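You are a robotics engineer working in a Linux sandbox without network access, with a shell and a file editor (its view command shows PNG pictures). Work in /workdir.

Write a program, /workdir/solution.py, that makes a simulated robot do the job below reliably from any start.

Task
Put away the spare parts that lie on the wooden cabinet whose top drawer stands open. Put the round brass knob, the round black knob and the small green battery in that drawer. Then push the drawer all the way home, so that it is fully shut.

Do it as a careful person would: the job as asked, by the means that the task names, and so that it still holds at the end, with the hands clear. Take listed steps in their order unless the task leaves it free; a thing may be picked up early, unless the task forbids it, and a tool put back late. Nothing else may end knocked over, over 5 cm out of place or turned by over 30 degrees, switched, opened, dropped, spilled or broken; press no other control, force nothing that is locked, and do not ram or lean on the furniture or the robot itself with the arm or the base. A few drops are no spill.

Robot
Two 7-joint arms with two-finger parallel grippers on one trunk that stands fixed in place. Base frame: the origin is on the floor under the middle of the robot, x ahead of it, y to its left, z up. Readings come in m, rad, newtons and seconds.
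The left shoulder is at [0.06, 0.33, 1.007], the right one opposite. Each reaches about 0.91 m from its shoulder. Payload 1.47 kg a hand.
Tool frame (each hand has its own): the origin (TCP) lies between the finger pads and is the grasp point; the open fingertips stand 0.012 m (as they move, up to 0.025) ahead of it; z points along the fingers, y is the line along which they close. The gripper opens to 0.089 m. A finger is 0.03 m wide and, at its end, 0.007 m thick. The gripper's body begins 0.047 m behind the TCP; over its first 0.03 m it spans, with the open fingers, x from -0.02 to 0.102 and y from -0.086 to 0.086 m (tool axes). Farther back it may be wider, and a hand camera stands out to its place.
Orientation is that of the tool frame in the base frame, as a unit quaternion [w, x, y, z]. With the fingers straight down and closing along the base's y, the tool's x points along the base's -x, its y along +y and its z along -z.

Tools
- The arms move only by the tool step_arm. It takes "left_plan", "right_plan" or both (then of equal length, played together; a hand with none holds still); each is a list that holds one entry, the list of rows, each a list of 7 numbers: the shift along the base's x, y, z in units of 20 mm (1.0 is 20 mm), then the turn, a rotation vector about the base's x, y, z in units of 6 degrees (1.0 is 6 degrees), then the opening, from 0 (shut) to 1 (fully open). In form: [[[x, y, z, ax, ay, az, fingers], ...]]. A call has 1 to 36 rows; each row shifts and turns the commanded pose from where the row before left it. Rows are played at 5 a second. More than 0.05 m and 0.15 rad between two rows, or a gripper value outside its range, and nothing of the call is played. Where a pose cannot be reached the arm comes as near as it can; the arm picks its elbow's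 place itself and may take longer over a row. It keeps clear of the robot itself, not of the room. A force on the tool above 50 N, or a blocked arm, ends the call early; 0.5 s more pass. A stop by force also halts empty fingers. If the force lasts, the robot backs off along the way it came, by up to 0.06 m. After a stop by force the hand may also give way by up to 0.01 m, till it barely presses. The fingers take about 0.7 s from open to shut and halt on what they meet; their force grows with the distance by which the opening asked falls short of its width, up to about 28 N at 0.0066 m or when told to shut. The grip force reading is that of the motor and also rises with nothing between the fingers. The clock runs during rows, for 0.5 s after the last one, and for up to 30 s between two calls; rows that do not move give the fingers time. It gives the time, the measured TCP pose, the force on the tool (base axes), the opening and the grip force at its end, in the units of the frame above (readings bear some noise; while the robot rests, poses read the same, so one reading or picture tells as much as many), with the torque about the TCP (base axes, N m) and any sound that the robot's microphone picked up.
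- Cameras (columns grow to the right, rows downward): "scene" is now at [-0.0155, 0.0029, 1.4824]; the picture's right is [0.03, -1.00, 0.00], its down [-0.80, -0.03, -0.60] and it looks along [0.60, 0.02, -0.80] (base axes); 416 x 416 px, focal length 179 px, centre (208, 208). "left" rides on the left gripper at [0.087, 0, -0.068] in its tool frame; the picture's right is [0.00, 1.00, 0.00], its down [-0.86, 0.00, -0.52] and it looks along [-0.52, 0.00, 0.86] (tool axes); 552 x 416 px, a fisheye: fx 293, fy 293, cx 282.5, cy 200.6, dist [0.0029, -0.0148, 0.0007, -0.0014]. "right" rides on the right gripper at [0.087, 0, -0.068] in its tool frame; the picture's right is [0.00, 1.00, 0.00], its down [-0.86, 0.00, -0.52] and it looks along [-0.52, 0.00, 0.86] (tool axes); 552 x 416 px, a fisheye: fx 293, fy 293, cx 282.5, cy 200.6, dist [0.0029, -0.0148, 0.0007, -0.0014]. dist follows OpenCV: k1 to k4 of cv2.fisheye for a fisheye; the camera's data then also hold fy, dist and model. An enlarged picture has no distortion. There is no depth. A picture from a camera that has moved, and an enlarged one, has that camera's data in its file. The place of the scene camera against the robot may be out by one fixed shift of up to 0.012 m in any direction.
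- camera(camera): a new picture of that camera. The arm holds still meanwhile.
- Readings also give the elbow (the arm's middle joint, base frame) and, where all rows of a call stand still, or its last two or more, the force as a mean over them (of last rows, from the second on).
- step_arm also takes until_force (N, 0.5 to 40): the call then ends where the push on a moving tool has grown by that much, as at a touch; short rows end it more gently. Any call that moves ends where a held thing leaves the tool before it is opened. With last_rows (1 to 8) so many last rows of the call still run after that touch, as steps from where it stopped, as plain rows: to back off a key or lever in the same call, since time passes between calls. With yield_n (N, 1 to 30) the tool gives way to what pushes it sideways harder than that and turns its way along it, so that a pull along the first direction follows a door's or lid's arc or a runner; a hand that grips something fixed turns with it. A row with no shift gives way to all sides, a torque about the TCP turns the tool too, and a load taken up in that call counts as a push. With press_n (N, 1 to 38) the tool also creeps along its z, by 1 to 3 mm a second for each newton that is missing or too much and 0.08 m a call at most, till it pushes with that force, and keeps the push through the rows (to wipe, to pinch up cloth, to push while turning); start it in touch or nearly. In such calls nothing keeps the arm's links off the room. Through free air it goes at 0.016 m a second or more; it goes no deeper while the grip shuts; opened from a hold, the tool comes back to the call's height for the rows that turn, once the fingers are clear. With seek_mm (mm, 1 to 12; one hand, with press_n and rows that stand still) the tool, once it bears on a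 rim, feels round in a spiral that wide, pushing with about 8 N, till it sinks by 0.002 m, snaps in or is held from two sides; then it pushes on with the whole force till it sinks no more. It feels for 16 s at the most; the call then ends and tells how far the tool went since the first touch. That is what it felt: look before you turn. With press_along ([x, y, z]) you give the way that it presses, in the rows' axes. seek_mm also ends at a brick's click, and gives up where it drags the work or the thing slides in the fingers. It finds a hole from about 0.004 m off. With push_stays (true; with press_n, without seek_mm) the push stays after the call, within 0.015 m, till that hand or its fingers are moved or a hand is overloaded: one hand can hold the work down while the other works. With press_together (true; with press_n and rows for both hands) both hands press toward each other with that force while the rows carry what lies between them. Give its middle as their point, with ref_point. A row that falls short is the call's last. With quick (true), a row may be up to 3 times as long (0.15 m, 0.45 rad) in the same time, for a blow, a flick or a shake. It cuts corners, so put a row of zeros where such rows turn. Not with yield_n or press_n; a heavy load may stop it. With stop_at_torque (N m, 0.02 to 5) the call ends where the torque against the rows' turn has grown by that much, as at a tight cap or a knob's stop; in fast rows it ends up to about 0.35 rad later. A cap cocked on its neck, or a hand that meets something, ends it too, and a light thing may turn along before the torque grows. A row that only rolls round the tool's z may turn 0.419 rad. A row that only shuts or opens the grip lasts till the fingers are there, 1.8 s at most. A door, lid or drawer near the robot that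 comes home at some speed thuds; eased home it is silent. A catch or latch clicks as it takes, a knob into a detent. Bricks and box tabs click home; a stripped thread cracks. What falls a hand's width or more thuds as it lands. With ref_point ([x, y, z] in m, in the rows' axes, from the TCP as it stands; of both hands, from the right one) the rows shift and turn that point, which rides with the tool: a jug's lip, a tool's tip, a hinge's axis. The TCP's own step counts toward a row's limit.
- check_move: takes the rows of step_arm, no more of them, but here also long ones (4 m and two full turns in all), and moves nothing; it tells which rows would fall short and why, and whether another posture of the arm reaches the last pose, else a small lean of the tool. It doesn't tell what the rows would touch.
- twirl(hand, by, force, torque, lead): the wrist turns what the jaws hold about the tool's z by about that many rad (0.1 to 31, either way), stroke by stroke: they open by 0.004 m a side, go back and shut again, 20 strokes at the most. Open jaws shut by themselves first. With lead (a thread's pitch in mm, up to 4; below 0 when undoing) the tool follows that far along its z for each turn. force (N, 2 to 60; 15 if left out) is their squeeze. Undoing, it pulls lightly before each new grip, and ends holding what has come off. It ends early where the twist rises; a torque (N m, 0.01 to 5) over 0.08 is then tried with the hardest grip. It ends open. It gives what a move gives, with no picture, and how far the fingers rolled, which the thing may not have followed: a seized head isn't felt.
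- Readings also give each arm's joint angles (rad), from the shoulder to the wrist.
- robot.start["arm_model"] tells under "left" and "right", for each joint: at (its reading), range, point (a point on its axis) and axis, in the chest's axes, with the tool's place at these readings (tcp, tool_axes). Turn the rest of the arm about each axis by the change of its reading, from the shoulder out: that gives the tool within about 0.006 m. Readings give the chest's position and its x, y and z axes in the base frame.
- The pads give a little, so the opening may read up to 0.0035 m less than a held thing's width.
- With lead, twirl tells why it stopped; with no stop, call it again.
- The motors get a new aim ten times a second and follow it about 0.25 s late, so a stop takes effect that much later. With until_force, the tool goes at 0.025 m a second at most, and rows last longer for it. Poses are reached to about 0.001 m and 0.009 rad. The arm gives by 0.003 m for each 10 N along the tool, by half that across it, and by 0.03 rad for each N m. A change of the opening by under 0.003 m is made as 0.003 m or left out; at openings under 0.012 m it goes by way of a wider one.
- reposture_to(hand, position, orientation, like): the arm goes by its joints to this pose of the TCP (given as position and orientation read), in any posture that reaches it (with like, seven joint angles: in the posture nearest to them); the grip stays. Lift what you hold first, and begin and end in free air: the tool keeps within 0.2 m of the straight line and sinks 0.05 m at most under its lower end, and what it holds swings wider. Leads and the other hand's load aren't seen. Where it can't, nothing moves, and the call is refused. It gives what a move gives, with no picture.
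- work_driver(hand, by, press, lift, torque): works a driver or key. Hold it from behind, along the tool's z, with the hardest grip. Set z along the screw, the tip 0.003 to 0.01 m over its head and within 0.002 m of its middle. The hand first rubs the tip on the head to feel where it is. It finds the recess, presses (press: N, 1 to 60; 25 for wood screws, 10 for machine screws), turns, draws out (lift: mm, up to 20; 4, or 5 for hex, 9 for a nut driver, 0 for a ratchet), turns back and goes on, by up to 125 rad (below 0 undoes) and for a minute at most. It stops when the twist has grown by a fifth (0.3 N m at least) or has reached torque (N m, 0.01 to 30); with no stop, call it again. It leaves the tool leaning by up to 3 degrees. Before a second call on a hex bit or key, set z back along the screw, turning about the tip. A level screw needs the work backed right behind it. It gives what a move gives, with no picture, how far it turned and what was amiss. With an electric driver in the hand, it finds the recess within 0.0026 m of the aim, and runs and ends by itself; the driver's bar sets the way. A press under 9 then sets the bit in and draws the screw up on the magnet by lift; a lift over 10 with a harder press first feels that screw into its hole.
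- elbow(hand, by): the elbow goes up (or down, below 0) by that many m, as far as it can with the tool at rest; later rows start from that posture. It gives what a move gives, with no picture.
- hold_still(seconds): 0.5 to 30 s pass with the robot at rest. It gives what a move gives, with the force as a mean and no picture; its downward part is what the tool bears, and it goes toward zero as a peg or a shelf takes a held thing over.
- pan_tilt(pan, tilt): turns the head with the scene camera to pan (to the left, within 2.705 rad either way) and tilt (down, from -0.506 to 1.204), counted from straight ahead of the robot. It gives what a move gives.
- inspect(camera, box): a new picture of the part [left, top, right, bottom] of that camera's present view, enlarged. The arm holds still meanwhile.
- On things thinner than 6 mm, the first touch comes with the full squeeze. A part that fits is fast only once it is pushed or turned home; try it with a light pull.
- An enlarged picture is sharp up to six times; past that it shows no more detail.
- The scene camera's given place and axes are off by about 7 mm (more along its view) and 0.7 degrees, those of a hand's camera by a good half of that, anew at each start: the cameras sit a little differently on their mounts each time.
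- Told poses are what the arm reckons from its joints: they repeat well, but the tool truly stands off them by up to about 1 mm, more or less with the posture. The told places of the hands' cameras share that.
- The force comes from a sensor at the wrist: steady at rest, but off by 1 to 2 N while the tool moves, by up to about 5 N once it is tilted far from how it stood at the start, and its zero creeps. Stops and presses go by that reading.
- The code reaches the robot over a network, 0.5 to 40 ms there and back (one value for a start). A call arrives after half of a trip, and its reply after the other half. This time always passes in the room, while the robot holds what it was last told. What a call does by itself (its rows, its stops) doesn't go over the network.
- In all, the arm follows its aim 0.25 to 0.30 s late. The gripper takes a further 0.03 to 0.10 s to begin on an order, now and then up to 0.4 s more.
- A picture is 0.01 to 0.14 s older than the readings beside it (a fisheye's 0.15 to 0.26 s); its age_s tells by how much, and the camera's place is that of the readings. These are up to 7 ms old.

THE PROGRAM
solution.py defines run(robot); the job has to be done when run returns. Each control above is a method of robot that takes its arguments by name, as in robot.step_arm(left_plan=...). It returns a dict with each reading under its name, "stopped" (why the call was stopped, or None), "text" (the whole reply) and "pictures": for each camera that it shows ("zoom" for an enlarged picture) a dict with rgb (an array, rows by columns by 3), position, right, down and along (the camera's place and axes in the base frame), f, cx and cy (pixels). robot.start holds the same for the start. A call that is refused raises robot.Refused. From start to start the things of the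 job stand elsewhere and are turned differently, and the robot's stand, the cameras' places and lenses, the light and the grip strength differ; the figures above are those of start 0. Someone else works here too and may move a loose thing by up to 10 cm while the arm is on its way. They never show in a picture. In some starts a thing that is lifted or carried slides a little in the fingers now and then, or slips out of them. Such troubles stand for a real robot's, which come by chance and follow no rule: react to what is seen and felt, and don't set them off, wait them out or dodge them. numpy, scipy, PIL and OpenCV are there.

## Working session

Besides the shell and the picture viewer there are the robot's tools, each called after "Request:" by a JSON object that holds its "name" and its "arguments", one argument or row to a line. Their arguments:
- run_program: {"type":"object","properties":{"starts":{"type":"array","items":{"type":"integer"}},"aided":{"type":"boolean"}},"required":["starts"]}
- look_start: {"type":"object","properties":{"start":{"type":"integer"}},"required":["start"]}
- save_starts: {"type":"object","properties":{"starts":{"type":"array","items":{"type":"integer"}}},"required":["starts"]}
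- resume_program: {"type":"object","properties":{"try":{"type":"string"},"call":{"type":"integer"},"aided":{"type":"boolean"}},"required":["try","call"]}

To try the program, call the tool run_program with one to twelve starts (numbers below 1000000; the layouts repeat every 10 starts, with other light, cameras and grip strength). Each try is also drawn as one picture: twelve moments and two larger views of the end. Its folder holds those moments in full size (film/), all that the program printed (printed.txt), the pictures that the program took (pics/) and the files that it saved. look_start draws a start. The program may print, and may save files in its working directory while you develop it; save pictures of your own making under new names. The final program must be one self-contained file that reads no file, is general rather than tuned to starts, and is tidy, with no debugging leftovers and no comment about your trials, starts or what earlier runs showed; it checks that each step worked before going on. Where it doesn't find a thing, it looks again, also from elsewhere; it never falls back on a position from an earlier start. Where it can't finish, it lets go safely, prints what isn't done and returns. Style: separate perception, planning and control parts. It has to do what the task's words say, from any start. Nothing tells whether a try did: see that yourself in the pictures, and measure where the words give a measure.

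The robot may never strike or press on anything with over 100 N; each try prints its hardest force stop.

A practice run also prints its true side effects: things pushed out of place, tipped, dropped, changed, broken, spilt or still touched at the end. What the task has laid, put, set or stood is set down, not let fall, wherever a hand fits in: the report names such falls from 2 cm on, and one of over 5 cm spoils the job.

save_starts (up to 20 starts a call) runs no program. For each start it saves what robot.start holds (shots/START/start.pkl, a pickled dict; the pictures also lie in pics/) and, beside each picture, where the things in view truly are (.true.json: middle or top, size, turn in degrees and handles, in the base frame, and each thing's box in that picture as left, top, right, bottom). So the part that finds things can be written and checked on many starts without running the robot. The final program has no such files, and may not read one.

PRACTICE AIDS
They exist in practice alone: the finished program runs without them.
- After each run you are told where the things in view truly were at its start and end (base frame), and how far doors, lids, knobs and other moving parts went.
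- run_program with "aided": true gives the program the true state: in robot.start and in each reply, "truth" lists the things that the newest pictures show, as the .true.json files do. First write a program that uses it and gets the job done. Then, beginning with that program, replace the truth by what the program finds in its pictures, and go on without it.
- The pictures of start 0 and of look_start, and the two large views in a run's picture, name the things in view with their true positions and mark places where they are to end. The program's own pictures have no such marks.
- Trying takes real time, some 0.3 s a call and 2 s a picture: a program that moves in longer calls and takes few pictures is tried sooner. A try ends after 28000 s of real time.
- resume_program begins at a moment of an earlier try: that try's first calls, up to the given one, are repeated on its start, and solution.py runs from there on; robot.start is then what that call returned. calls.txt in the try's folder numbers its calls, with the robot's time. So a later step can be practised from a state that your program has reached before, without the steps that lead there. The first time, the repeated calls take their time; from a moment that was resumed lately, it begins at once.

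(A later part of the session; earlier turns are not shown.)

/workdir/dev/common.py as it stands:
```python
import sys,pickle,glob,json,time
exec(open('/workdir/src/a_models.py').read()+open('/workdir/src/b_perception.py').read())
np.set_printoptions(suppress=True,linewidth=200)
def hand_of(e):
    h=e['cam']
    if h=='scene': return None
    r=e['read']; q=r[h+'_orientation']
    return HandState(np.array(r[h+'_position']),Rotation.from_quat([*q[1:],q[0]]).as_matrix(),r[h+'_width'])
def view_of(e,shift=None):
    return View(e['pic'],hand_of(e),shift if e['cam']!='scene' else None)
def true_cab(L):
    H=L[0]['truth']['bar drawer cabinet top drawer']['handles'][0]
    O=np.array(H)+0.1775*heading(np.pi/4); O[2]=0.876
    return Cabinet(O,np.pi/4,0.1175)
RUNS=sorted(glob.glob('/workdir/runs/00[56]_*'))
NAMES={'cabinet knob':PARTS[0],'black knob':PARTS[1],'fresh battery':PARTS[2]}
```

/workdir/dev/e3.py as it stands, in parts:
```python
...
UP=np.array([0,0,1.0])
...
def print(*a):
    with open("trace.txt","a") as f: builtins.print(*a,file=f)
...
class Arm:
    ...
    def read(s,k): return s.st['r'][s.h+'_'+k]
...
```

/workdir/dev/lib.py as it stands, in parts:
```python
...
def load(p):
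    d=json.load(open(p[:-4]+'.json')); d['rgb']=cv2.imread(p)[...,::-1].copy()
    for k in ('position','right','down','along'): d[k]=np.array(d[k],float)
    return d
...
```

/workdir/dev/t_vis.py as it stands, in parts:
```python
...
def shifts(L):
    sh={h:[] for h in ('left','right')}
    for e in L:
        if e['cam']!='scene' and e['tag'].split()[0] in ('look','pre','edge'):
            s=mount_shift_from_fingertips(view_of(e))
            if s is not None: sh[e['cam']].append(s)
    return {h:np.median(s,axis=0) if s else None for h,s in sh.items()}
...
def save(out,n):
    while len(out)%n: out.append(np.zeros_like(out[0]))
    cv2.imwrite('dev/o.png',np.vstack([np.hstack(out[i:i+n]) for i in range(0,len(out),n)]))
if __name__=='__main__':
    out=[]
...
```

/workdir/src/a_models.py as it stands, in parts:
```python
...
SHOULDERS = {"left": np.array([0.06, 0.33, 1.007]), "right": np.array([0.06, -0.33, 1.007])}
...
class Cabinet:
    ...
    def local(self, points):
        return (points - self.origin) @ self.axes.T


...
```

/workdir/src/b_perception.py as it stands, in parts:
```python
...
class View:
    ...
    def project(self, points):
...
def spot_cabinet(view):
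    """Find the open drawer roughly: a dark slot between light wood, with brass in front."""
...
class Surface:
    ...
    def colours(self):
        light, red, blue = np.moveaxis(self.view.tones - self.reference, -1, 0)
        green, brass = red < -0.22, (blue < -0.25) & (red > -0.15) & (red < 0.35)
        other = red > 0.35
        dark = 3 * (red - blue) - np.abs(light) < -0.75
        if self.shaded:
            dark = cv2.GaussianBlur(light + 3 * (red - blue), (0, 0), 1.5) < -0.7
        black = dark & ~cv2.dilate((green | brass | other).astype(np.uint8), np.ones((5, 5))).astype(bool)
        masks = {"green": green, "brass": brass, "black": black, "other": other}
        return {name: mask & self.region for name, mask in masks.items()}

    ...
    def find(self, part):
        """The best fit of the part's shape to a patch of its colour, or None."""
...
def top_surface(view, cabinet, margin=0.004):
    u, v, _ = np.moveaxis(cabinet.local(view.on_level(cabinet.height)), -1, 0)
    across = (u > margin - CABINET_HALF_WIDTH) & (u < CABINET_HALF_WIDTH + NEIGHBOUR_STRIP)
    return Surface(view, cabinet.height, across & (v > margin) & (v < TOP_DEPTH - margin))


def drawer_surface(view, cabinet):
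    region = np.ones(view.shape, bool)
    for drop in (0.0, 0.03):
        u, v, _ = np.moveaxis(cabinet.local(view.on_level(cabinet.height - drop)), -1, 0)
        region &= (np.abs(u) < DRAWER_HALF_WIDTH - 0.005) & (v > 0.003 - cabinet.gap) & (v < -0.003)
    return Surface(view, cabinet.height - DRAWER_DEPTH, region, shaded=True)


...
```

View /workdir/dev/o.png

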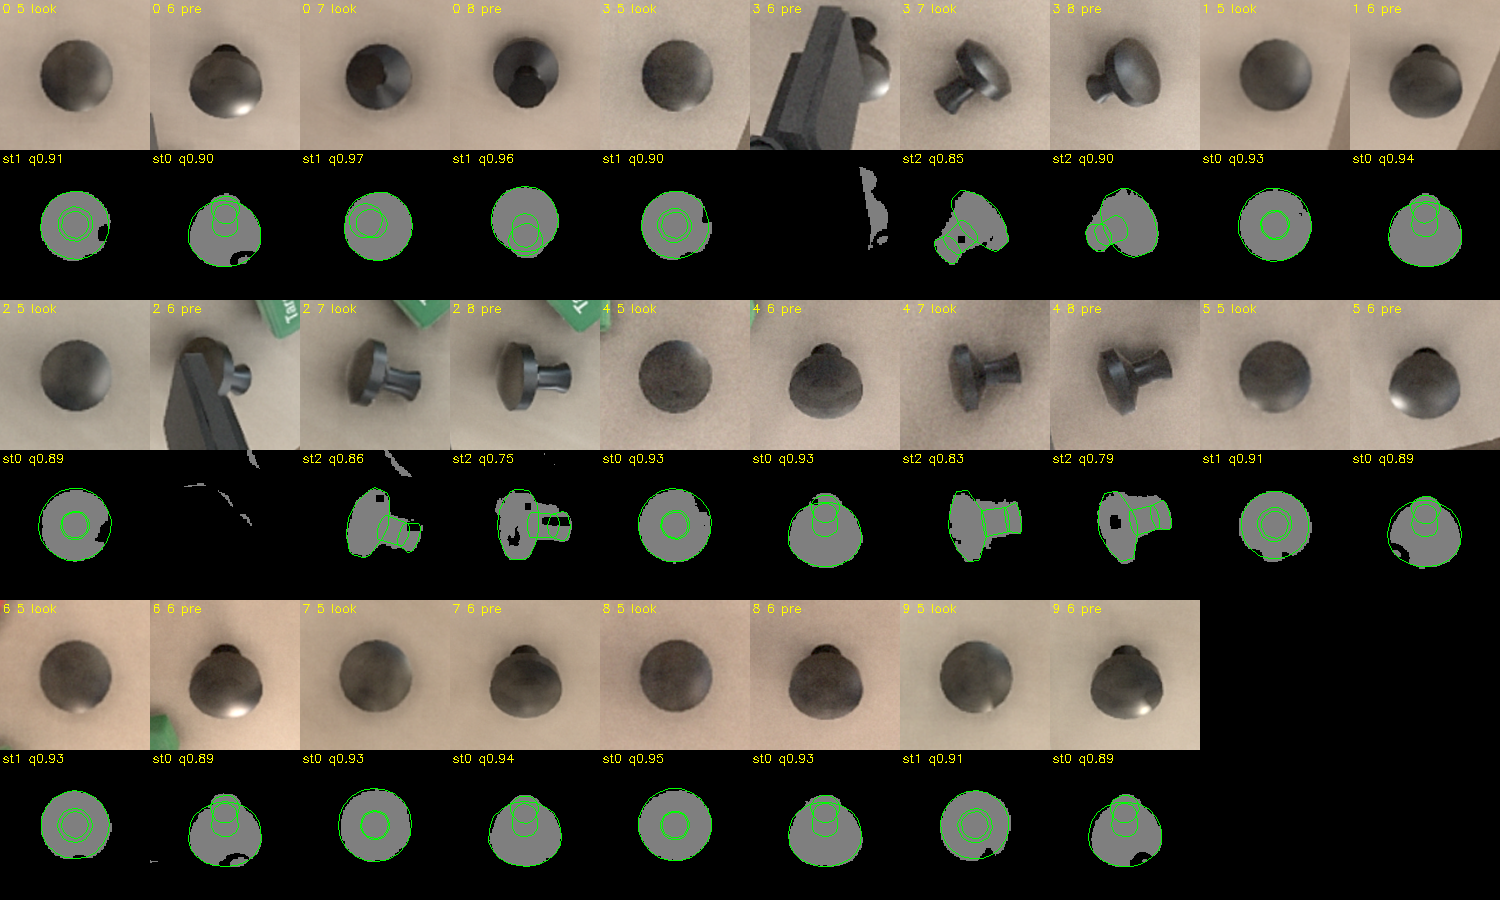

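```bash
cd /workdir && cut -c1-230 runs/006_start9/trace.txt | head -80; grep -h -A3 "^push" runs/00[56]_*/trace.txt | cut -c1-260 | grep -v "^ right" | head -40
```

```text
park left 3.5 [-0.686, -0.426, 0.002, 2.016, 0.0, 1.546, -0.005] None
park right 6.9 [-0.682, -0.421, -0.002, 2.009, 0.0, 1.552, -0.003] None
view1 right 11.2 [ 0.4   -0.191  1.023] err [ 0.  1. -1.]  F [0.2, 0.0, -0.3] w 0.0888 q [ 0.1 -0.7  0.1  2.7  0.5  0.8 -0.8] ez 1.258 
view2 right 13.1 [ 0.521 -0.07   1.023] err [ 0.  0. -0.]  F [-0.3, -0.1, -0.1] w 0.0888 q [ 0.1 -0.2  0.3  2.2  0.4  0.6 -0.6] ez 1.3039 
pull 0.06
overh right 16.2 [ 0.409 -0.182  0.916] err [-1.  0.  1.]  F [0.0, 0.1, -0.1] w 0.0352 q [-0.2 -0.3  0.6  2.4  0.2  1.   1. ] ez 1.3001 
 right 19.3 [ 0.409 -0.182  0.855] err [ 0. -1. -1.]  F [0.0, 0.1, 0.0] w 0.0352 q [-0.2 -0.1  0.6  2.5  0.1  0.7  1.1] ez 1.303 
 right 20.6 [ 0.409 -0.182  0.854] err [0. 1. 1.]  F [0.7, 2.3, 0.6] w 0.0096 q [-0.2 -0.2  0.6  2.5  0.1  0.7  1.1] ez 1.3029 
pull right 24.3 [ 0.367 -0.224  0.855] err [-0. -0.  0.]  F [0.1, 3.7, 0.0] w 0.0096 q [-0.2 -0.4  0.5  2.7  0.3  0.8  0.9] ez 1.2969 
 right 25.0 [ 0.366 -0.225  0.855] err [ 0. -1.  0.]  F [-0.1, -0.1, 0.0] w 0.0352 q [-0.2 -0.4  0.5  2.7  0.3  0.8  0.9] ez 1.2969 
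 right 26.4 [ 0.367 -0.224  0.956] err [-0. -0. -0.]  F [0.1, -0.3, -0.1] w 0.0352 q [-0.2 -0.6  0.5  2.5  0.3  1.1  0.9] ez 1.281 
 right 27.7 [ 0.366 -0.224  1.05 ] err [ 0. -0.  0.]  F [0.0, 0.1, -0.1] w 0.0352 q [-0.2 -0.6  0.4  2.3  0.2  1.4  0.9] ez 1.2778 
park right 30.2 [-0.684, -0.421, 0.0, 2.011, 0.002, 1.552, 0.0] None
look left 34.9 [0.556 0.033 0.985] err [-1. -1. -1.]  F [0.1, 0.2, -0.2] w 0.0888 q [-0.2  0.1  0.7  2.1 -0.1  0.5  0.1] ez 1.296 
pre left 36.2 [0.595 0.01  0.954] err [1. 1. 0.]  F [0.3, 0.1, 0.3] w 0.06 q [ 0.1  0.6  0.6  1.3 -0.4  1.3  0.2] ez 1.2179 
down left 38.8 [0.595 0.01  0.904] err [-0. -0. -0.]  F [0.0, 0.3, 0.0] w 0.06 q [ 0.1  0.7  0.6  1.4 -0.4  1.2  0.2] ez 1.2112 
grip left 40.1 [0.595 0.01  0.904] err [0. 0. 1.]  F [0.1, -0.2, -0.2] w 0.0316 q [ 0.1  0.7  0.6  1.4 -0.4  1.2  0.2] ez 1.2118 
carry left 43.0 [0.436 0.085 0.946] err [ 0. -1. -1.]  F [0.2, 0.1, -0.5] w 0.0316 q [-0.1 -0.1  0.7  2.2  0.   1.   0.2] ez 1.3018 
over left 45.7 [0.352 0.001 0.866] err [0. 1. 0.]  F [0.0, 0.1, -0.3] w 0.0316 q [ 0.   0.1  0.8  2.3 -0.1  0.8  0.6] ez 1.2971 
lower left 52.1 [0.352 0.001 0.736] err [ 0.  1. 25.] stopped in row 29 (left hand): the force on the tool changed by as much as was asked; the commanded pose now l F [-0.1, 0.9, 1.0] w 0.0316 q [ 0.1  0.4  0.7  2.3 -0.5  0.6  0.8
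open left 52.8 [0.352 0.002 0.761] err [-0.  0.  0.]  F [0.2, 0.3, 0.3] w 0.0412 q [ 0.1  0.4  0.7  2.3 -0.5  0.6  0.8] ez 1.2639 
out left 56.8 [0.352 0.001 0.846] err [-0. -1.  0.]  F [0.3, 0.4, 0.1] w 0.0412 q [-0.   0.1  0.9  2.3 -0.2  0.8  0.6] ez 1.2931 
out2 left 58.2 [0.352 0.001 0.946] err [-0.  1. -0.]  F [0.4, 0.3, 0.4] w 0.0412 q [-0.  -0.1  0.9  2.2  0.1  1.   0.4] ez 1.3021 
 left 60.3 [0.351 0.002 1.05 ] err [-0. -0. -0.]  F [0.1, 0.3, 0.1] w 0.0412 q [-0.  -0.2  0.8  2.   0.1  1.3  0.4] ez 1.3009 
park left 62.7 [-0.677, -0.417, 0.0, 2.009, 0.0, 1.553, 0.003] None
look right 67.7 [ 0.61  -0.123  0.985] err [-1. -1. -1.]  F [0.2, -0.2, -0.2] w 0.0888 q [-0.2  0.1  0.6  2.1 -0.1  0.5  0.1] ez 1.294 
pre right 69.0 [ 0.652 -0.107  0.954] err [0. 1. 1.]  F [0.2, -0.1, 0.1] w 0.06 q [ 0.   0.6  0.5  1.2 -0.3  1.3  0.2] ez 1.213 
MOVED cabinet knob [ 0.652 -0.107  0.892] [0.698, -0.141, 0.892]
look right 71.2 [ 0.655 -0.154  0.985] err [-1.  1. -0.]  F [0.2, -0.2, 0.0] w 0.0888 q [-0.3  0.2  0.6  1.9 -0.2  0.5  0.2] ez 1.2831 
pre right 73.1 [ 0.702 -0.153  0.956] err [ 1. -1.  1.]  F [0.1, -0.3, 0.0] w 0.06 q [-0.1  0.6  0.5  1.3 -0.3  1.1  0.2] ez 1.22 
down right 75.7 [ 0.71  -0.15   0.907] err [-0.  0. -0.]  F [0.1, -0.4, 0.1] w 0.06 q [-0.1  0.7  0.5  1.4 -0.4  1.   0.2] ez 1.206 
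grip right 77.0 [ 0.71  -0.15   0.907] err [ 0. -1.  0.]  F [0.0, -0.4, 0.1] w 0.036 q [-0.1  0.7  0.5  1.4 -0.4  1.   0.2] ez 1.2051 
carry right 79.2 [ 0.626 -0.106  0.946] err [-1.  0.  1.]  F [-0.1, -0.2, 0.1] w 0.0364 q [ 0.1  0.5  0.4  1.4 -0.2  1.2  0.9] ez 1.237 
over right 79.8 [ 0.542 -0.19   0.866] err [78. 79. 79.] stopped in row 1 (right hand): the held thing left the tool; the commanded pose is now the measured one F [0.1, 0.0, 0.2] w 0.0 q [ 0.   0.5  0.4  1.5 -0.2  1.2  0.9] ez 1.2
LOST cabinet knob stopped in row 1 (right hand): the held thing left the tool; the commanded pose is now the measured one
 right 82.5 [ 0.621 -0.111  0.98 ] err [-1.  0. -1.]  F [0.1, 0.0, -0.1] w 0.0 q [ 0.   0.5  0.4  1.4 -0.2  1.3  0.8] ez 1.2438 
{'name': 'cabinet knob', 'centre': [0.609, -0.127, 0.889], 'size': [0.032, 0.032, 0.032], 'yaw': -149.0, 'tilt': 70, 'foot_top_z': [0.865, 0.913]}
look right 84.5 [ 0.567 -0.143  0.985] err [ 0.  0. -1.]  F [0.0, -0.2, -0.1] w 0.0888 q [-0.1 -0.1  0.5  2.3  0.1  0.5 -0. ] ez 1.3032 
pre right 85.8 [ 0.609 -0.127  0.954] err [0. 0. 1.]  F [0.0, -0.2, 0.4] w 0.0596 q [-0.   0.4  0.5  1.5 -0.2  1.2  0.1] ez 1.252 
down right 88.5 [ 0.609 -0.127  0.904] err [ 0. -1. -1.]  F [-0.2, -0.2, 0.1] w 0.0596 q [-0.   0.5  0.4  1.6 -0.2  1.1  0.1] ez 1.245 
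grip right 89.7 [ 0.609 -0.127  0.904] err [0. 1. 0.]  F [0.1, 0.1, 0.1] w 0.0356 q [-0.   0.5  0.4  1.6 -0.2  1.1  0.1] ez 1.2451 
carry right 91.9 [ 0.626 -0.106  0.946] err [ 0. -0.  1.]  F [0.0, -0.3, -0.6] w 0.0356 q [ 0.1  0.5  0.3  1.4 -0.2  1.2  0.8] ez 1.237 
over right 93.9 [ 0.542 -0.19   0.866] err [-0. -0. -0.]  F [0.1, 0.0, -0.3] w 0.0356 q [-0.   0.2  0.3  2.1 -0.1  0.8  0.7] ez 1.2798 
lower right 99.8 [ 0.542 -0.19   0.736] err [ 1. -0. 38.] stopped in row 25 (right hand): the held thing left the tool; the commanded pose is now the measured one F [-0.2, -0.4, 1.6] w 0.0172 q [-0.   0.4  0.3  2.1 -0.2  0.6  0.8]
LOST cabinet knob stopped in row 25 (right hand): the held thing left the tool; the commanded pose is now the measured one
 right 108.5 [ 0.544 -0.19   0.98 ] err [ 0.  0. -0.]  F [0.2, -0.1, -0.6] w 0.0168 q [-0.   0.1  0.3  1.9 -0.   1.2  0.7] ez 1.2931 
{'name': 'cabinet knob', 'centre': [0.523, -0.189, 0.951], 'size': [0.032, 0.032, 0.032], 'yaw': 134.0, 'tilt': 74, 'foot_top_z': [0.926, 0.977]}
look right 110.6 [ 0.48  -0.202  0.985] err [ 0. -0.  0.]  F [-0.2, -0.1, -0.5] w 0.0884 q [ 0.1 -0.4  0.2  2.6  0.1  0.5 -0.1] ez 1.2952 
pre right 112.3 [ 0.575 -0.32   0.954] err [1. 0. 0.]  F [0.3, 0.1, 0.1] w 0.0604 q [-0.   0.2  0.   1.9 -0.   1.1 -0.3] ez 1.287 
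down right 114.9 [ 0.575 -0.32   0.904] err [-1.  0. -1.]  F [0.3, 0.0, 0.1] w 0.0604 q [-0.   0.2  0.   2.  -0.   1.  -0.3] ez 1.282 
grip right 115.7 [ 0.575 -0.32   0.904] err [0. 0. 0.]  F [0.1, 0.0, 0.2] w 0.0 q [-0.   0.2  0.   2.  -0.   1.  -0.3] ez 1.282 
carry right 118.3 [ 0.626 -0.106  0.946] err [0. 0. 0.]  F [0.1, 0.0, 0.1] w 0.0 q [ 0.3  0.5  0.1  1.4 -0.   1.2  0.7] ez 1.2391 
over right 120.3 [ 0.542 -0.19   0.866] err [-0. -1. -0.]  F [0.1, -0.2, 0.0] w 0.0 q [ 0.2  0.2  0.1  2.1 -0.   0.8  0.6] ez 1.281 
lower right 126.8 [ 0.542 -0.19   0.736] err [-1. -0. 21.] stopped in row 30 (right hand): the force on the tool changed by as much as was asked; the commanded pose now  F [0.0, 0.0, 0.0] w 0.0 q [ 0.2  0.4  0.   2.1 -0.   0.6  0.
LOST cabinet knob stopped in row 30 (right hand): the force on the tool changed by as much as was asked; the commanded pose now lies on the row's line, as far along as the tool got
 right 136.3 [ 0.542 -0.19   0.98 ] err [0. 1. 0.]  F [0.0, 0.1, 0.0] w 0.0 q [ 0.2  0.1  0.1  1.9 -0.   1.2  0.6] ez 1.2932 
{'name': 'cabinet knob', 'centre': [0.575, -0.32, 0.745], 'size': [0.032, 0.032, 0.032], 'yaw': 93.0, 'tilt': 70, 'foot_top_z': [0.719, 0.771]}
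 right 137.7 [ 0.542 -0.19   1.05 ] err [ 1. -0.  0.]  F [0.1, 0.0, 0.0] w 0.0 q [0.2 0.1 0.1 1.7 0.  1.3 0.6] ez 1.295 
park right 140.2 [-0.679, -0.421, 0.0, 2.012, 0.0, 1.548, 0.003] None
look left 145.1 [0.574 0.11  0.985] err [-1.  2. -0.]  F [0.6, 0.3, 0.0] w 0.0884 q [-0.2 -0.   0.6  2.2  0.   0.5 -0. ] ez 1.3 
pre left 148.1 [0.615 0.092 0.954] err [-0. -0.  1.]  F [0.6, 0.3, 0.5] w 0.0604 q [-0.1  0.5  0.6  1.4 -0.3  1.3 -1.2] ez 1.2349 
down left 151.5 [0.615 0.092 0.904] err [ 0. -1. -0.]  F [0.7, 0.2, 0.4] w 0.0604 q [-0.1  0.6  0.6  1.5 -0.4  1.1 -1.1] ez 1.226 
grip left 152.8 [0.615 0.092 0.904] err [ 0.  0. -0.]  F [0.5, 0.3, 0.4] w 0.026 q [-0.1  0.6  0.6  1.5 -0.4  1.2 -1.1] ez 1.226 
carry left 155.9 [0.499 0.021 0.946] err [ 0.  1. -1.]  F [0.6, 0.3, -0.1] w 0.026 q [ 0.1  0.3  0.5  1.8 -0.2  1.1  0.4] ez 1.2771 
over left 157.9 [ 0.415 -0.063  0.866] err [-1. -1.  1.]  F [0.3, -0.1, 0.1] w 0.026 q [ 0.3  0.4  0.6  1.9 -0.2  0.9  0.7] ez 1.2659 
lower left 163.7 [ 0.415 -0.063  0.736] err [ 0. -1. 35.] stopped in row 26 (left hand): the force on the tool changed by as much as was asked; the commanded pose now l F [0.3, 0.7, 1.2] w 0.026 q [ 0.4  0.5  0.5  2.  -0.4  0.7  0
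open left 164.9 [ 0.416 -0.063  0.771] err [0. 0. 0.]  F [0.5, 0.2, 0.3] w 0.036 q [ 0.4  0.5  0.5  2.  -0.4  0.7  0.8] ez 1.2332 
out left 168.5 [ 0.415 -0.063  0.846] err [-1.  0. -0.]  F [0.5, 0.0, 0.5] w 0.036 q [ 0.3  0.4  0.6  2.  -0.3  0.9  0.7] ez 1.2601 
out2 left 169.8 [ 0.415 -0.063  0.946] err [0. 0. 0.]  F [0.5, 0.1, 0.2] w 0.036 q [ 0.3  0.3  0.6  1.8 -0.2  1.1  0.6] ez 1.279 
 left 171.2 [ 0.415 -0.062  1.05 ] err [ 0.  0. -0.]  F [0.5, -0.2, 0.3] w 0.036 q [ 0.3  0.2  0.6  1.6 -0.1  1.4  0.6] ez 1.285 
park left 173.0 [-0.681, -0.424, -0.01, 2.012, 0.005, 1.55, -0.01] None
inside right 177.1 [ 0.436 -0.155  1.023] err [-1. -2.  1.]  F [0.3, -0.3, -0.1] w 0.0888 q [ 0.1 -0.6  0.2  2.6  0.5  0.7 -0.8] ez 1.281 
 right 180.3 [ 0.342 -0.249  0.916] err [-0. -0. -0.]  F [0.2, 0.0, 0.0] w 0.0 q [-0.4 -0.7  0.6  2.7  0.5  1.1  0.7] ez 1.2559 
 right 183.2 [ 0.342 -0.249  0.856] err [-1. -1.  0.]  F [0.4, -0.1, 0.0] w 0.0 q [-0.4 -0.6  0.7  2.8  0.5  0.9  0.7] ez 1.2741 
push right 192.9 [ 0.496 -0.095  0.856] err [-13. -13.  -1.] stopped in row 7 (right hand): the force on the tool changed by as much as was asked; the commanded pose now l F [-0.1, -0.7, 0.1] w 0.0 q [-0.5  0.3  1.   2.2 -0.4  0.9
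-0.07390885655617074 pan, tilt: [0.148, 0.799]
heard: click
stopped in row 7 (right hand): the force on the tool changed by as much as was asked; the commanded pose now lies on the row's line, as far along as the tool got
 right 195.3 [ 0.457 -0.134  0.936] err [0. 0. 0.]  F [0.2, -0.1, -0.2] w 0.0 q [-0.7 -0.1  1.1  2.2  0.2  1.   1.1] ez 1.3 
 right 198.4 [ 0.485 -0.106  0.973] err [ 1.  1. -1.]  F [0.0, -0.4, 0.0] w 0.0888 q [ 0.  -0.3  0.4  2.5  0.6  0.5 -0.8] ez 1.302 
push right 143.2 [ 0.496 -0.024  0.856] err [-14. -13.  -1.] stopped in row 7 (right hand): the force on the tool changed by as much as was asked; the commanded pose now l F [-0.3, -0.5, 0.2] w 0.0 q [-1.6 -0.5  2.1  2.   0.5  1.   1. ] ez 1.2501 
-0.07405027791240806  pan, tilt: [0.15, 0.799]
heard: click
stopped in row 7 (right hand): the force on the tool changed by as much as was asked; the commanded pose now lies on the row's line, as far along as the tool got
--
push right 143.4 [ 0.496 -0.024  0.856] err [-14. -15.  -0.] stopped in row 7 (right hand): the force on the tool changed by as much as was asked; the commanded pose now l F [-0.5, -1.0, 0.1] w 0.0 q [-1.6 -0.5  2.1  2.   0.5  0.9  1. ] ez 1.251 
-0.07482809537171328 pan, tilt: [0.152, 0.801]
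heard: click
stopped in row 7 (right hand): the force on the tool changed by as much as was asked; the commanded pose now lies on the row's line, as far along as the tool got
--
push right 149.3 [ 0.496 -0.024  0.856] err [-14. -14.  -0.] stopped in row 7 (right hand): the force on the tool changed by as much as was asked; the commanded pose now l F [-0.9, -0.8, 0.7] w 0.0 q [-1.6 -0.5  2.1  2.   0.5  0.9  1. ] ez 1.25 
-0.07426240994676403  pan, tilt: [0.15, 0.799]
heard: click
stopped in row 7 (right hand): the force on the tool changed by as much as was asked; the commanded pose now lies on the row's line, as far along as the tool got
--
push right 121.7 [ 0.496 -0.024  0.856] err [-14. -14.   0.] stopped in row 7 (right hand): the force on the tool changed by as much as was asked; the commanded pose now l F [-1.0, -0.4, -0.1] w 0.0 q [-1.6 -0.5  2.1  2.   0.5  0.9  1. ] ez 1.252 
-0.07496951672795059 0, 1.0]]
head pan, tilt: [0.15, 0.801]
stopped in row 7 (right hand): the force on the tool changed by as much as was asked; the commanded pose now lies on the row's line, as far along as the tool got
--
push right 145.3 [ 0.461 -0.059  0.856] err [-12. -17.  -0.] stopped in row 3 (right hand): the force on the tool changed by as much as was asked; the commanded pose now l F [-2.4, -2.5, 1.3] w 0.0 q [-1.4 -0.4  1.9  2.2  0.5  0.9  1. ] ez 1.271 
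-0.07489880604983197 1, 1.0]]
head pan, tilt: [0.15, 0.801]
stopped in row 3 (right hand): the force on the tool changed by as much as was asked; the commanded pose now lies on the row's line, as far along as the tool got
--
push right 140.0 [ 0.496 -0.024  0.856] err [-14. -14.  -0.] stopped in row 7 (right hand): the force on the tool changed by as much as was asked; the commanded pose now l F [-1.4, -1.0, 0.7] w 0.0 q [-1.6 -0.5  2.1  2.   0.5  0.9  1. ] ez 1.2499 
-0.07447454198111998  pan, tilt: [0.15, 0.799]
heard: click
stopped in row 7 (right hand): the force on the tool changed by as much as was asked; the commanded pose now lies on the row's line, as far along as the tool got
--
push right 134.3 [0.532 0.011 0.856] err [-14. -14.  -1.] stopped in row 7 (right hand): the force on the tool changed by as much as was asked; the commanded pose now l F [-0.7, -0.7, -0.5] w 0.0 q [-0.1  0.6  0.8  1.8 -0.5  1.   1.7] ez 1.2291 
-0.07468667401547598 pan, tilt: [0.148, 0.799]
heard: click
stopped in row 7 (right hand): the force on the tool changed by as much as was asked; the commanded pose now lies on the row's line, as far along as the tool got
--
push right 192.9 [ 0.496 -0.095  0.856] err [-13. -13.  -1.] stopped in row 7 (right hand): the force on the tool changed by as much as was asked; the commanded pose now l F [-0.1, -0.7, 0.1] w 0.0 q [-0.5  0.3  1.   2.2 -0.4  0.9  1.5] ez 1.2759 
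-0.07390885655617074 pan, tilt: [0.148, 0.799]
heard: click
stopped in row 7 (right hand): the force on the tool changed by as much as was asked; the commanded pose now lies on the row's line, as far along as the tool got
```

```bash
cd /workdir && grep -h -i -B1 -A6 "fall short\|check" runs/003_start0/printed.txt runs/004_start3/printed.txt | cut -c1-500 | head -40; cat > dev/t_uv.py <<'EOF'
exec(open('dev/common.py').read())
for run in RUNS:
    L=pickle.load(open(run+'/log.pkl','rb')); T=true_cab(L); tr=L[1]['truth']
    print(run[-6:],{n[:5]:(np.round(T.local(np.array(t['centre']))[:2],2).tolist(),[round(float(np.linalg.norm((np.array(t['centre'])-SHOULDERS[h])[:2])),2) for h in SHOULDERS]) for n,t in tr.items() if n in NAMES or 'pencil' in n})
EOF
python3 dev/t_uv.py
```

```text
head pan, tilt: [0.098, 0.3] []
{'stopped': None, 'text': 'right hand would fall short: row 14, 15, 16, 17, 18, 19, 20, 21, 22 (row 14: the arm is stretched; short by 0.017 m and 0.0 rad; no clear posture reaches the last pose from here)', 'right hand would fall short': 'row 14, 15, 16, 17, 18, 19, 20, 21, 22 (row 14: the arm is stretched; short by 0.017 m and 0.0 rad; no clear posture reaches the last pose from here)', 'truth': [{'name': 'cabinet knob', 'centre': [0.612, 0.118, 0.892], 'size': [0.032, 0.032, 0.032], 'yaw': 11
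start0 {'cabin': ([-0.02, 0.18], [0.59, 0.71]), 'fresh': ([-0.23, 0.05], [0.35, 0.6]), 'black': ([0.06, 0.17], [0.66, 0.71]), 'flat ': ([-0.18, 0.28], [0.51, 0.82])}
start3 {'cabin': ([0.04, 0.25], [0.77, 0.9]), 'fresh': ([-0.21, 0.32], [0.63, 0.96]), 'black': ([-0.05, 0.04], [0.6, 0.68])}
start1 {'cabin': ([0.17, 0.1], [0.76, 0.73]), 'fresh': ([-0.15, 0.35], [0.62, 0.93]), 'black': ([0.02, 0.03], [0.6, 0.62])}
start2 {'cabin': ([0.1, 0.06], [0.68, 0.67]), 'fresh': ([-0.11, 0.12], [0.51, 0.7]), 'black': ([-0.17, 0.19], [0.49, 0.77])}
start4 {'cabin': ([0.08, 0.06], [0.67, 0.67]), 'fresh': ([-0.01, 0.14], [0.61, 0.73]), 'black': ([-0.02, 0.08], [0.57, 0.66])}
start5 {'cabin': ([0.26, 0.06], [0.84, 0.73]), 'fresh': ([-0.0, 0.16], [0.62, 0.74]), 'black': ([0.11, 0.06], [0.69, 0.67])}
start6 {'cabin': ([0.04, 0.03], [0.6, 0.57]), 'fresh': ([-0.05, 0.25], [0.59, 0.78]), 'black': ([0.02, 0.22], [0.64, 0.76])}
start7 {'cabin': ([0.11, 0.1], [0.7, 0.71]), 'fresh': ([-0.21, 0.46], [0.67, 1.04]), 'black': ([-0.06, 0.32], [0.66, 0.9])}
start8 {'cabin': ([0.11, 0.21], [0.77, 0.87]), 'fresh': ([-0.24, 0.11], [0.42, 0.75]), 'black': ([-0.02, 0.22], [0.66, 0.86])}
start9 {'cabin': ([0.12, 0.05], [0.74, 0.63]), 'fresh': ([-0.05, 0.16], [0.6, 0.7]), 'black': ([-0.0, 0.09], [0.62, 0.63])}
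```

```bash
cd /workdir && cat > dev/t_survey.py <<'EOF'
src=open('dev/t_vis.py').read(); exec(src[:src.index("if __name__")])
def overlay(v,S,w=500):
    rgb=v.picture['rgb'][...,::-1].astype(np.float32); im=np.clip(255*(rgb/np.exp(S.reference[0])*0.5)**0.7,0,255).astype(np.uint8)
    im[~S.region]//=2
    for n,c in (('green',(0,255,0)),('brass',(0,255,255)),('black',(255,0,0)),('other',(0,0,255))): im[S.colours[n]]=c
    return im
if __name__=='__main__':
  out=[]
  for run in RUNS:
    L=pickle.load(open(run+'/log.pkl','rb')); T=true_cab(L); sh=shifts(L); rough=spot_cabinet(view_of(L[0]))
    pull=float([l for l in open(run+'/trace.txt') if l.startswith('pull 0')][0].split()[1])
    for i,e in enumerate(L):
        if e['tag'] in sys.argv[1].split(','):
            v=view_of(e,sh.get(e['cam']))
            S=top_surface(v,rough,0.012) if e['cam']=='scene' else drawer_surface(v,replace(T,gap=0.12+pull))
            res=[]; im=overlay(v,S)
            for n,p in NAMES.items():
                f=S.find(p); c=np.array(e['truth'][n]['centre'])
                res.append(f"{n[:5]} z{c[2]:.2f} "+('None' if f is None else f"{np.round(1000*(f.position-c)[:2])} st{p.stances.index(f.stance)} q{f.quality:.2f}"))
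                if f is not None: cv2.circle(im,tuple(v.project(f.position+0.015*UP).astype(int).tolist()),22,(255,255,255),1)
            print(run[-6:],i,e['tag'],' | '.join(res)); cv2.putText(im,run[-6:],(2,12),0,0.4,(0,255,255),1)
            out.append(im[40:340] if e['cam']=='scene' else im[40:340,60:500])
  save(out,4)
EOF
python3 dev/t_survey.py endzoom; python3 dev/t_survey.py zoom
```

```text
Traceback (most recent call last):
  File "/workdir/dev/t_survey.py", line 11, in <module>
    pull=float([l for l in open(run+'/trace.txt') if l.startswith('pull 0')][0].split()[1])
                           ~~~~^^^^^^^^^^^^^^^^^^
FileNotFoundError: [Errno 2] No such file or directory: '/workdir/runs/005_start0/trace.txt'
Traceback (most recent call last):
  File "/workdir/dev/t_survey.py", line 11, in <module>
    pull=float([l for l in open(run+'/trace.txt') if l.startswith('pull 0')][0].split()[1])
                           ~~~~^^^^^^^^^^^^^^^^^^
FileNotFoundError: [Errno 2] No such file or directory: '/workdir/runs/005_start0/trace.txt'
```

View /workdir/dev/o.png

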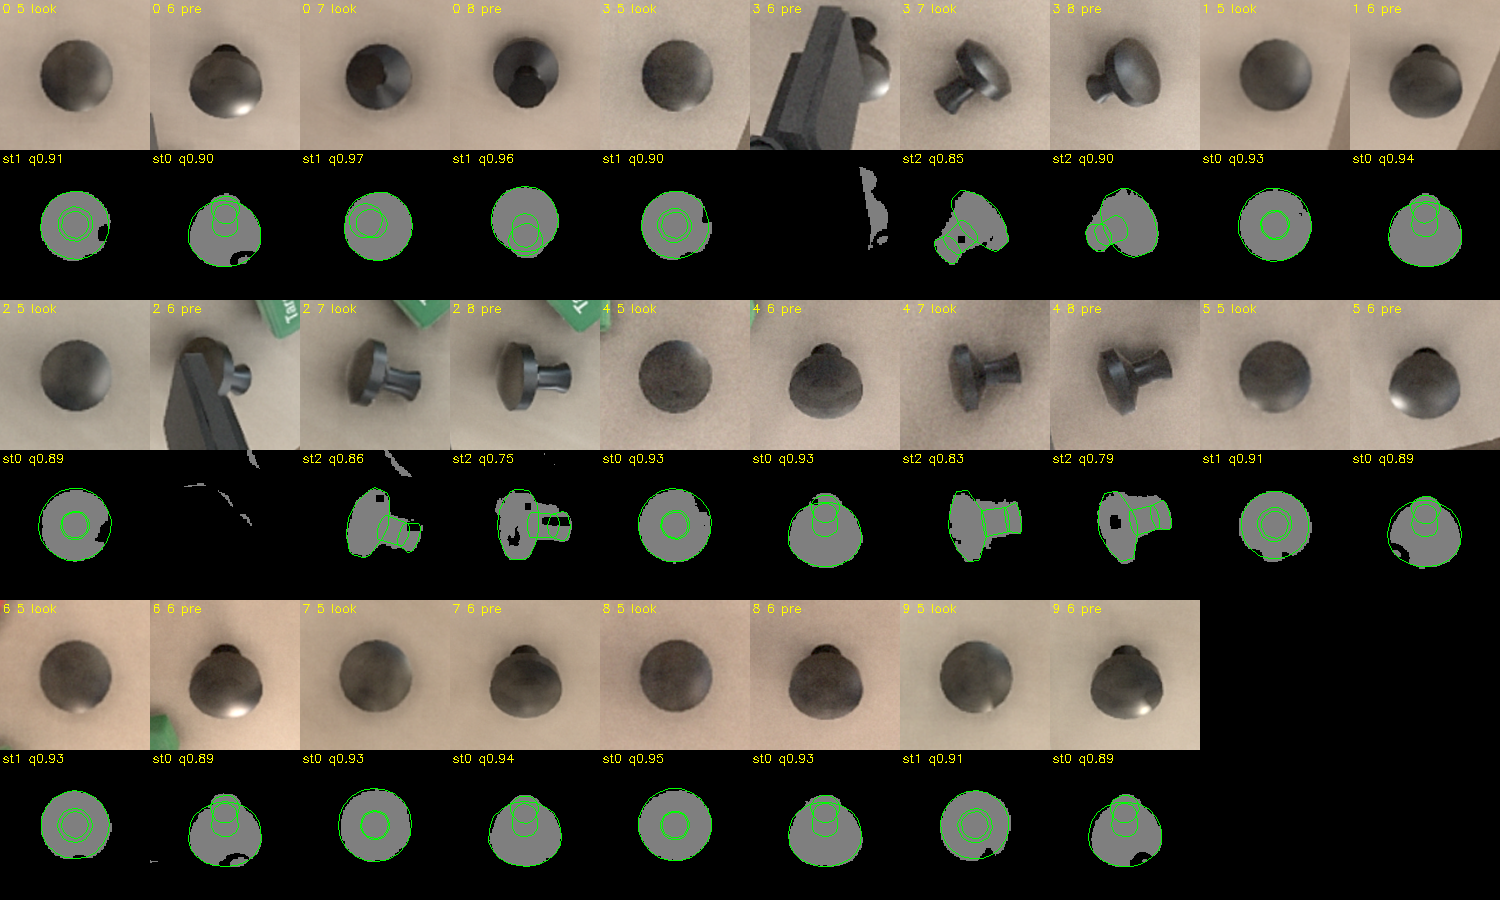

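```bash
cd /workdir && sed -i "s|    pull=float.*|    pull=min(0.06,(T.point(-0.303,-0.1375)[0]-0.165)/0.7071)|" dev/t_survey.py && python3 dev/t_survey.py endzoom; python3 dev/t_survey.py zoom
```

```text
start0 27 endzoom cabin z0.75 None | black z0.75 None | fresh z0.74 None
start3 27 endzoom cabin z0.74 None | black z0.74 None | fresh z0.74 None
start1 25 endzoom cabin z0.75 None | black z0.75 None | fresh z0.74 None
start2 27 endzoom cabin z0.75 None | black z0.74 None | fresh z0.74 None
start4 27 endzoom cabin z0.74 None | black z0.74 None | fresh z0.74 None
start5 25 endzoom cabin z0.74 None | black z0.74 None | fresh z0.74 None
start6 25 endzoom cabin z0.74 None | black z0.74 None | fresh z0.74 None
start7 25 endzoom cabin z0.75 None | black z0.74 None | fresh z0.74 None
start8 25 endzoom cabin z0.74 None | black z0.75 None | fresh z0.74 None
start9 39 endzoom cabin z0.74 None | black z0.74 None | fresh z0.74 None
start0 1 zoom cabin z0.89 [-1. 11.] st0 q0.83 | black z0.89 [ 5. 12.] st2 q0.84 | fresh z0.88 [-1.  9.] st1 q0.92
start3 1 zoom cabin z0.89 [32. 20.] st2 q0.81 | black z0.89 [15. 15.] st0 q0.83 | fresh z0.88 [18. 23.] st0 q0.89
start1 1 zoom cabin z0.89 [10.  5.] st2 q0.82 | black z0.89 [-0.  7.] st0 q0.80 | fresh z0.88 [-3.  7.] st0 q0.85
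start2 1 zoom cabin z0.89 [-10.  18.] st0 q0.85 | black z0.89 [-13.  19.] st0 q0.87 | fresh z0.88 [-11.  16.] st0 q0.89
start4 1 zoom cabin z0.89 [-1.  8.] st0 q0.84 | black z0.89 [ 2. 10.] st2 q0.80 | fresh z0.88 [-3.  9.] st0 q0.89
start5 1 zoom cabin z0.89 [18. -3.] st2 q0.79 | black z0.89 [17. -1.] st2 q0.78 | fresh z0.88 [6. 1.] st0 q0.89
start6 1 zoom cabin z0.89 [ 6. -8.] st0 q0.88 | black z0.89 [16. -3.] st2 q0.78 | fresh z0.88 [ 2. -6.] st0 q0.86
start7 1 zoom cabin z0.89 [-6. -1.] st2 q0.80 | black z0.89 [-3.  3.] st2 q0.56 | fresh z0.88 [-10.   4.] st0 q0.85
start8 1 zoom cabin z0.89 [20.  8.] st2 q0.83 | black z0.89 [14.  9.] st2 q0.84 | fresh z0.88 [-4.  4.] st1 q0.91
start9 1 zoom cabin z0.89 [ 2. -8.] st2 q0.83 | black z0.89 [ 5. -8.] st2 q0.82 | fresh z0.88 [-5. -8.] st0 q0.87
```

View /workdir/dev/o.png

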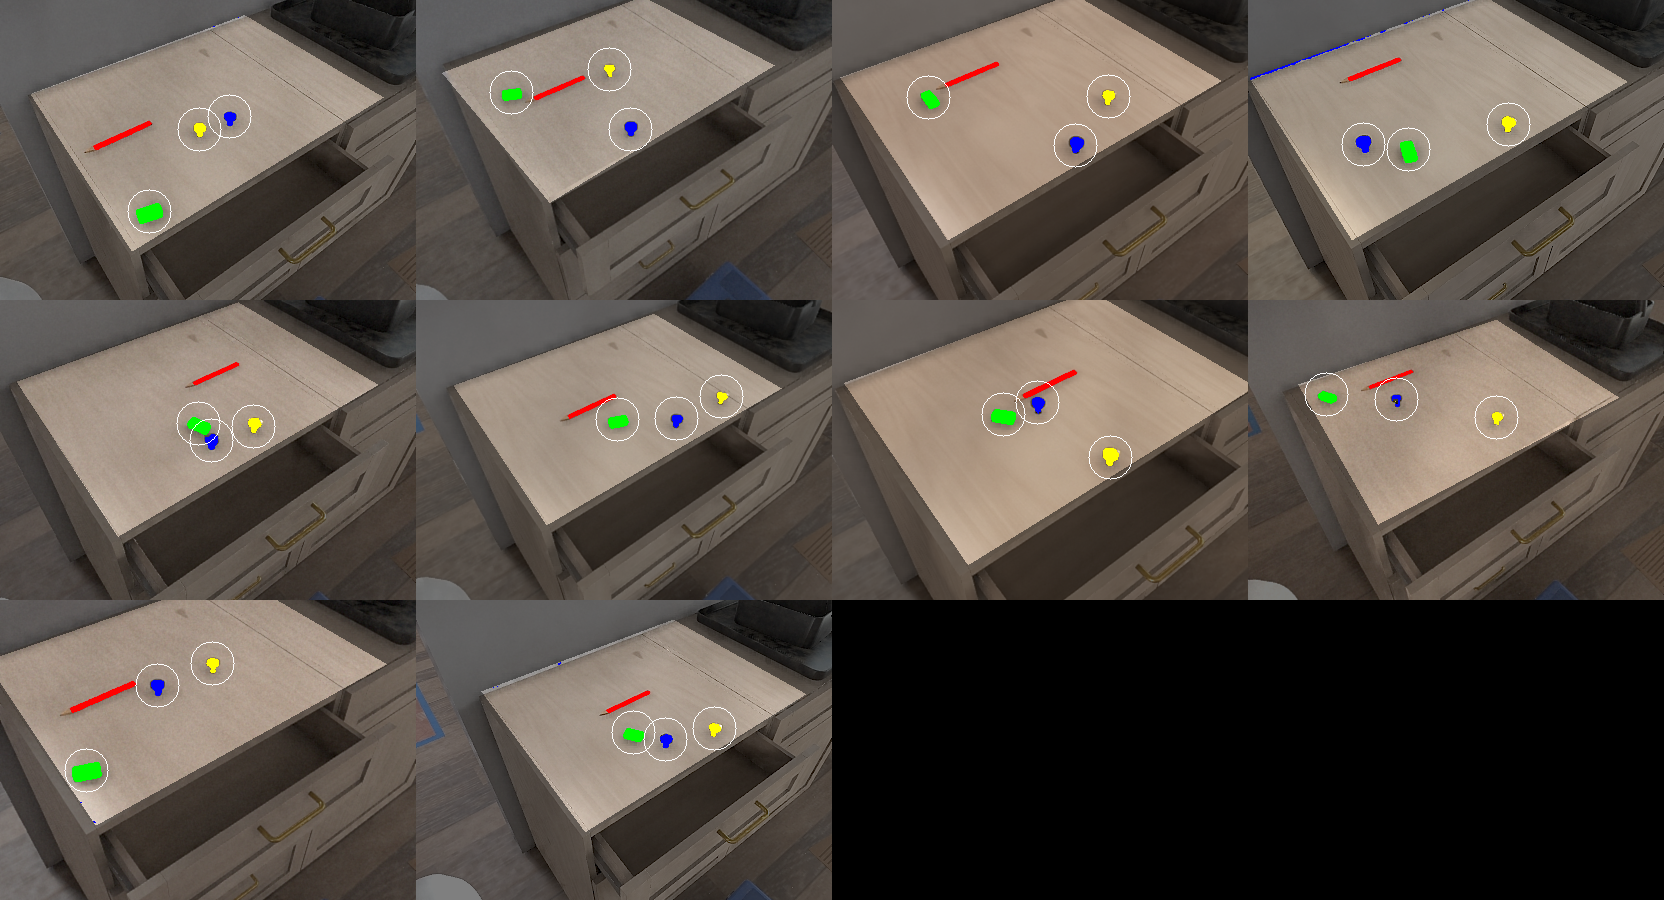

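```bash
cd /workdir && python3 - <<'EOF'
s=open('src/b_perception.py').read()
s=s.replace('''        black = dark & ~cv2.dilate((green | brass | other).astype(np.uint8), np.ones((5, 5))).astype(bool)
''','''        coloured = cv2.erode((green | brass | other).astype(np.uint8), np.ones((3, 3)))
        black = dark & (cv2.dilate(coloured, np.ones((7, 7))) == 0)
''')
open('src/b_perception.py','w').write(s)
EOF
python3 dev/t_survey.py zoom | cut -c1-150 | sed -n 8p; python3 dev/t_survey.py inside
```

```text
start7 1 zoom cabin z0.89 [-6. -1.] st2 q0.80 | black z0.89 [-1.  5.] st2 q0.77 | fresh z0.88 [-10.   4.] st0 q0.85
start0 25 inside cabin z0.75 [-2. -7.] st0 q0.90 | black z0.75 [-3. -7.] st1 q0.89 | fresh z0.74 [-2. -8.] st0 q0.92
start3 25 inside cabin z0.74 [ 7. -7.] st2 q0.80 | black z0.74 [ 5. -8.] st2 q0.71 | fresh z0.74 [ 5. -4.] st0 q0.95
start1 23 inside cabin z0.75 [-0. -0.] st0 q0.90 | black z0.75 [-4. -0.] st2 q0.69 | fresh z0.74 [0. 0.] st0 q0.94
start2 25 inside cabin z0.75 [-1.  4.] st0 q0.89 | black z0.74 [1. 3.] st2 q0.71 | fresh z0.74 [-1.  4.] st0 q0.94
start4 25 inside cabin z0.74 [-3. -4.] st2 q0.84 | black z0.74 [-0. -7.] st2 q0.73 | fresh z0.74 [-4. -6.] st0 q0.93
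start5 23 inside cabin z0.75 [-1.  1.] st0 q0.89 | black z0.74 [-3.  3.] st2 q0.76 | fresh z0.74 [-0. -1.] st0 q0.91
start6 23 inside cabin z0.75 [ 1. -5.] st0 q0.90 | black z0.75 [-3. -3.] st2 q0.69 | fresh z0.74 [ 1. -5.] st0 q0.92
start7 23 inside cabin z0.75 [-1. -1.] st0 q0.93 | black z0.75 [-4. -4.] st2 q0.65 | fresh z0.74 [-1. -1.] st0 q0.93
start8 23 inside cabin z0.74 [ 8. -3.] st2 q0.87 | black z0.75 [-0. -2.] st2 q0.68 | fresh z0.74 [ 4. -2.] st0 q0.91
start9 37 inside cabin z0.74 [ 8. -1.] st2 q0.73 | black z0.75 [-0.  3.] st1 q0.72 | fresh z0.74 [ 2. -0.] st0 q0.94
```

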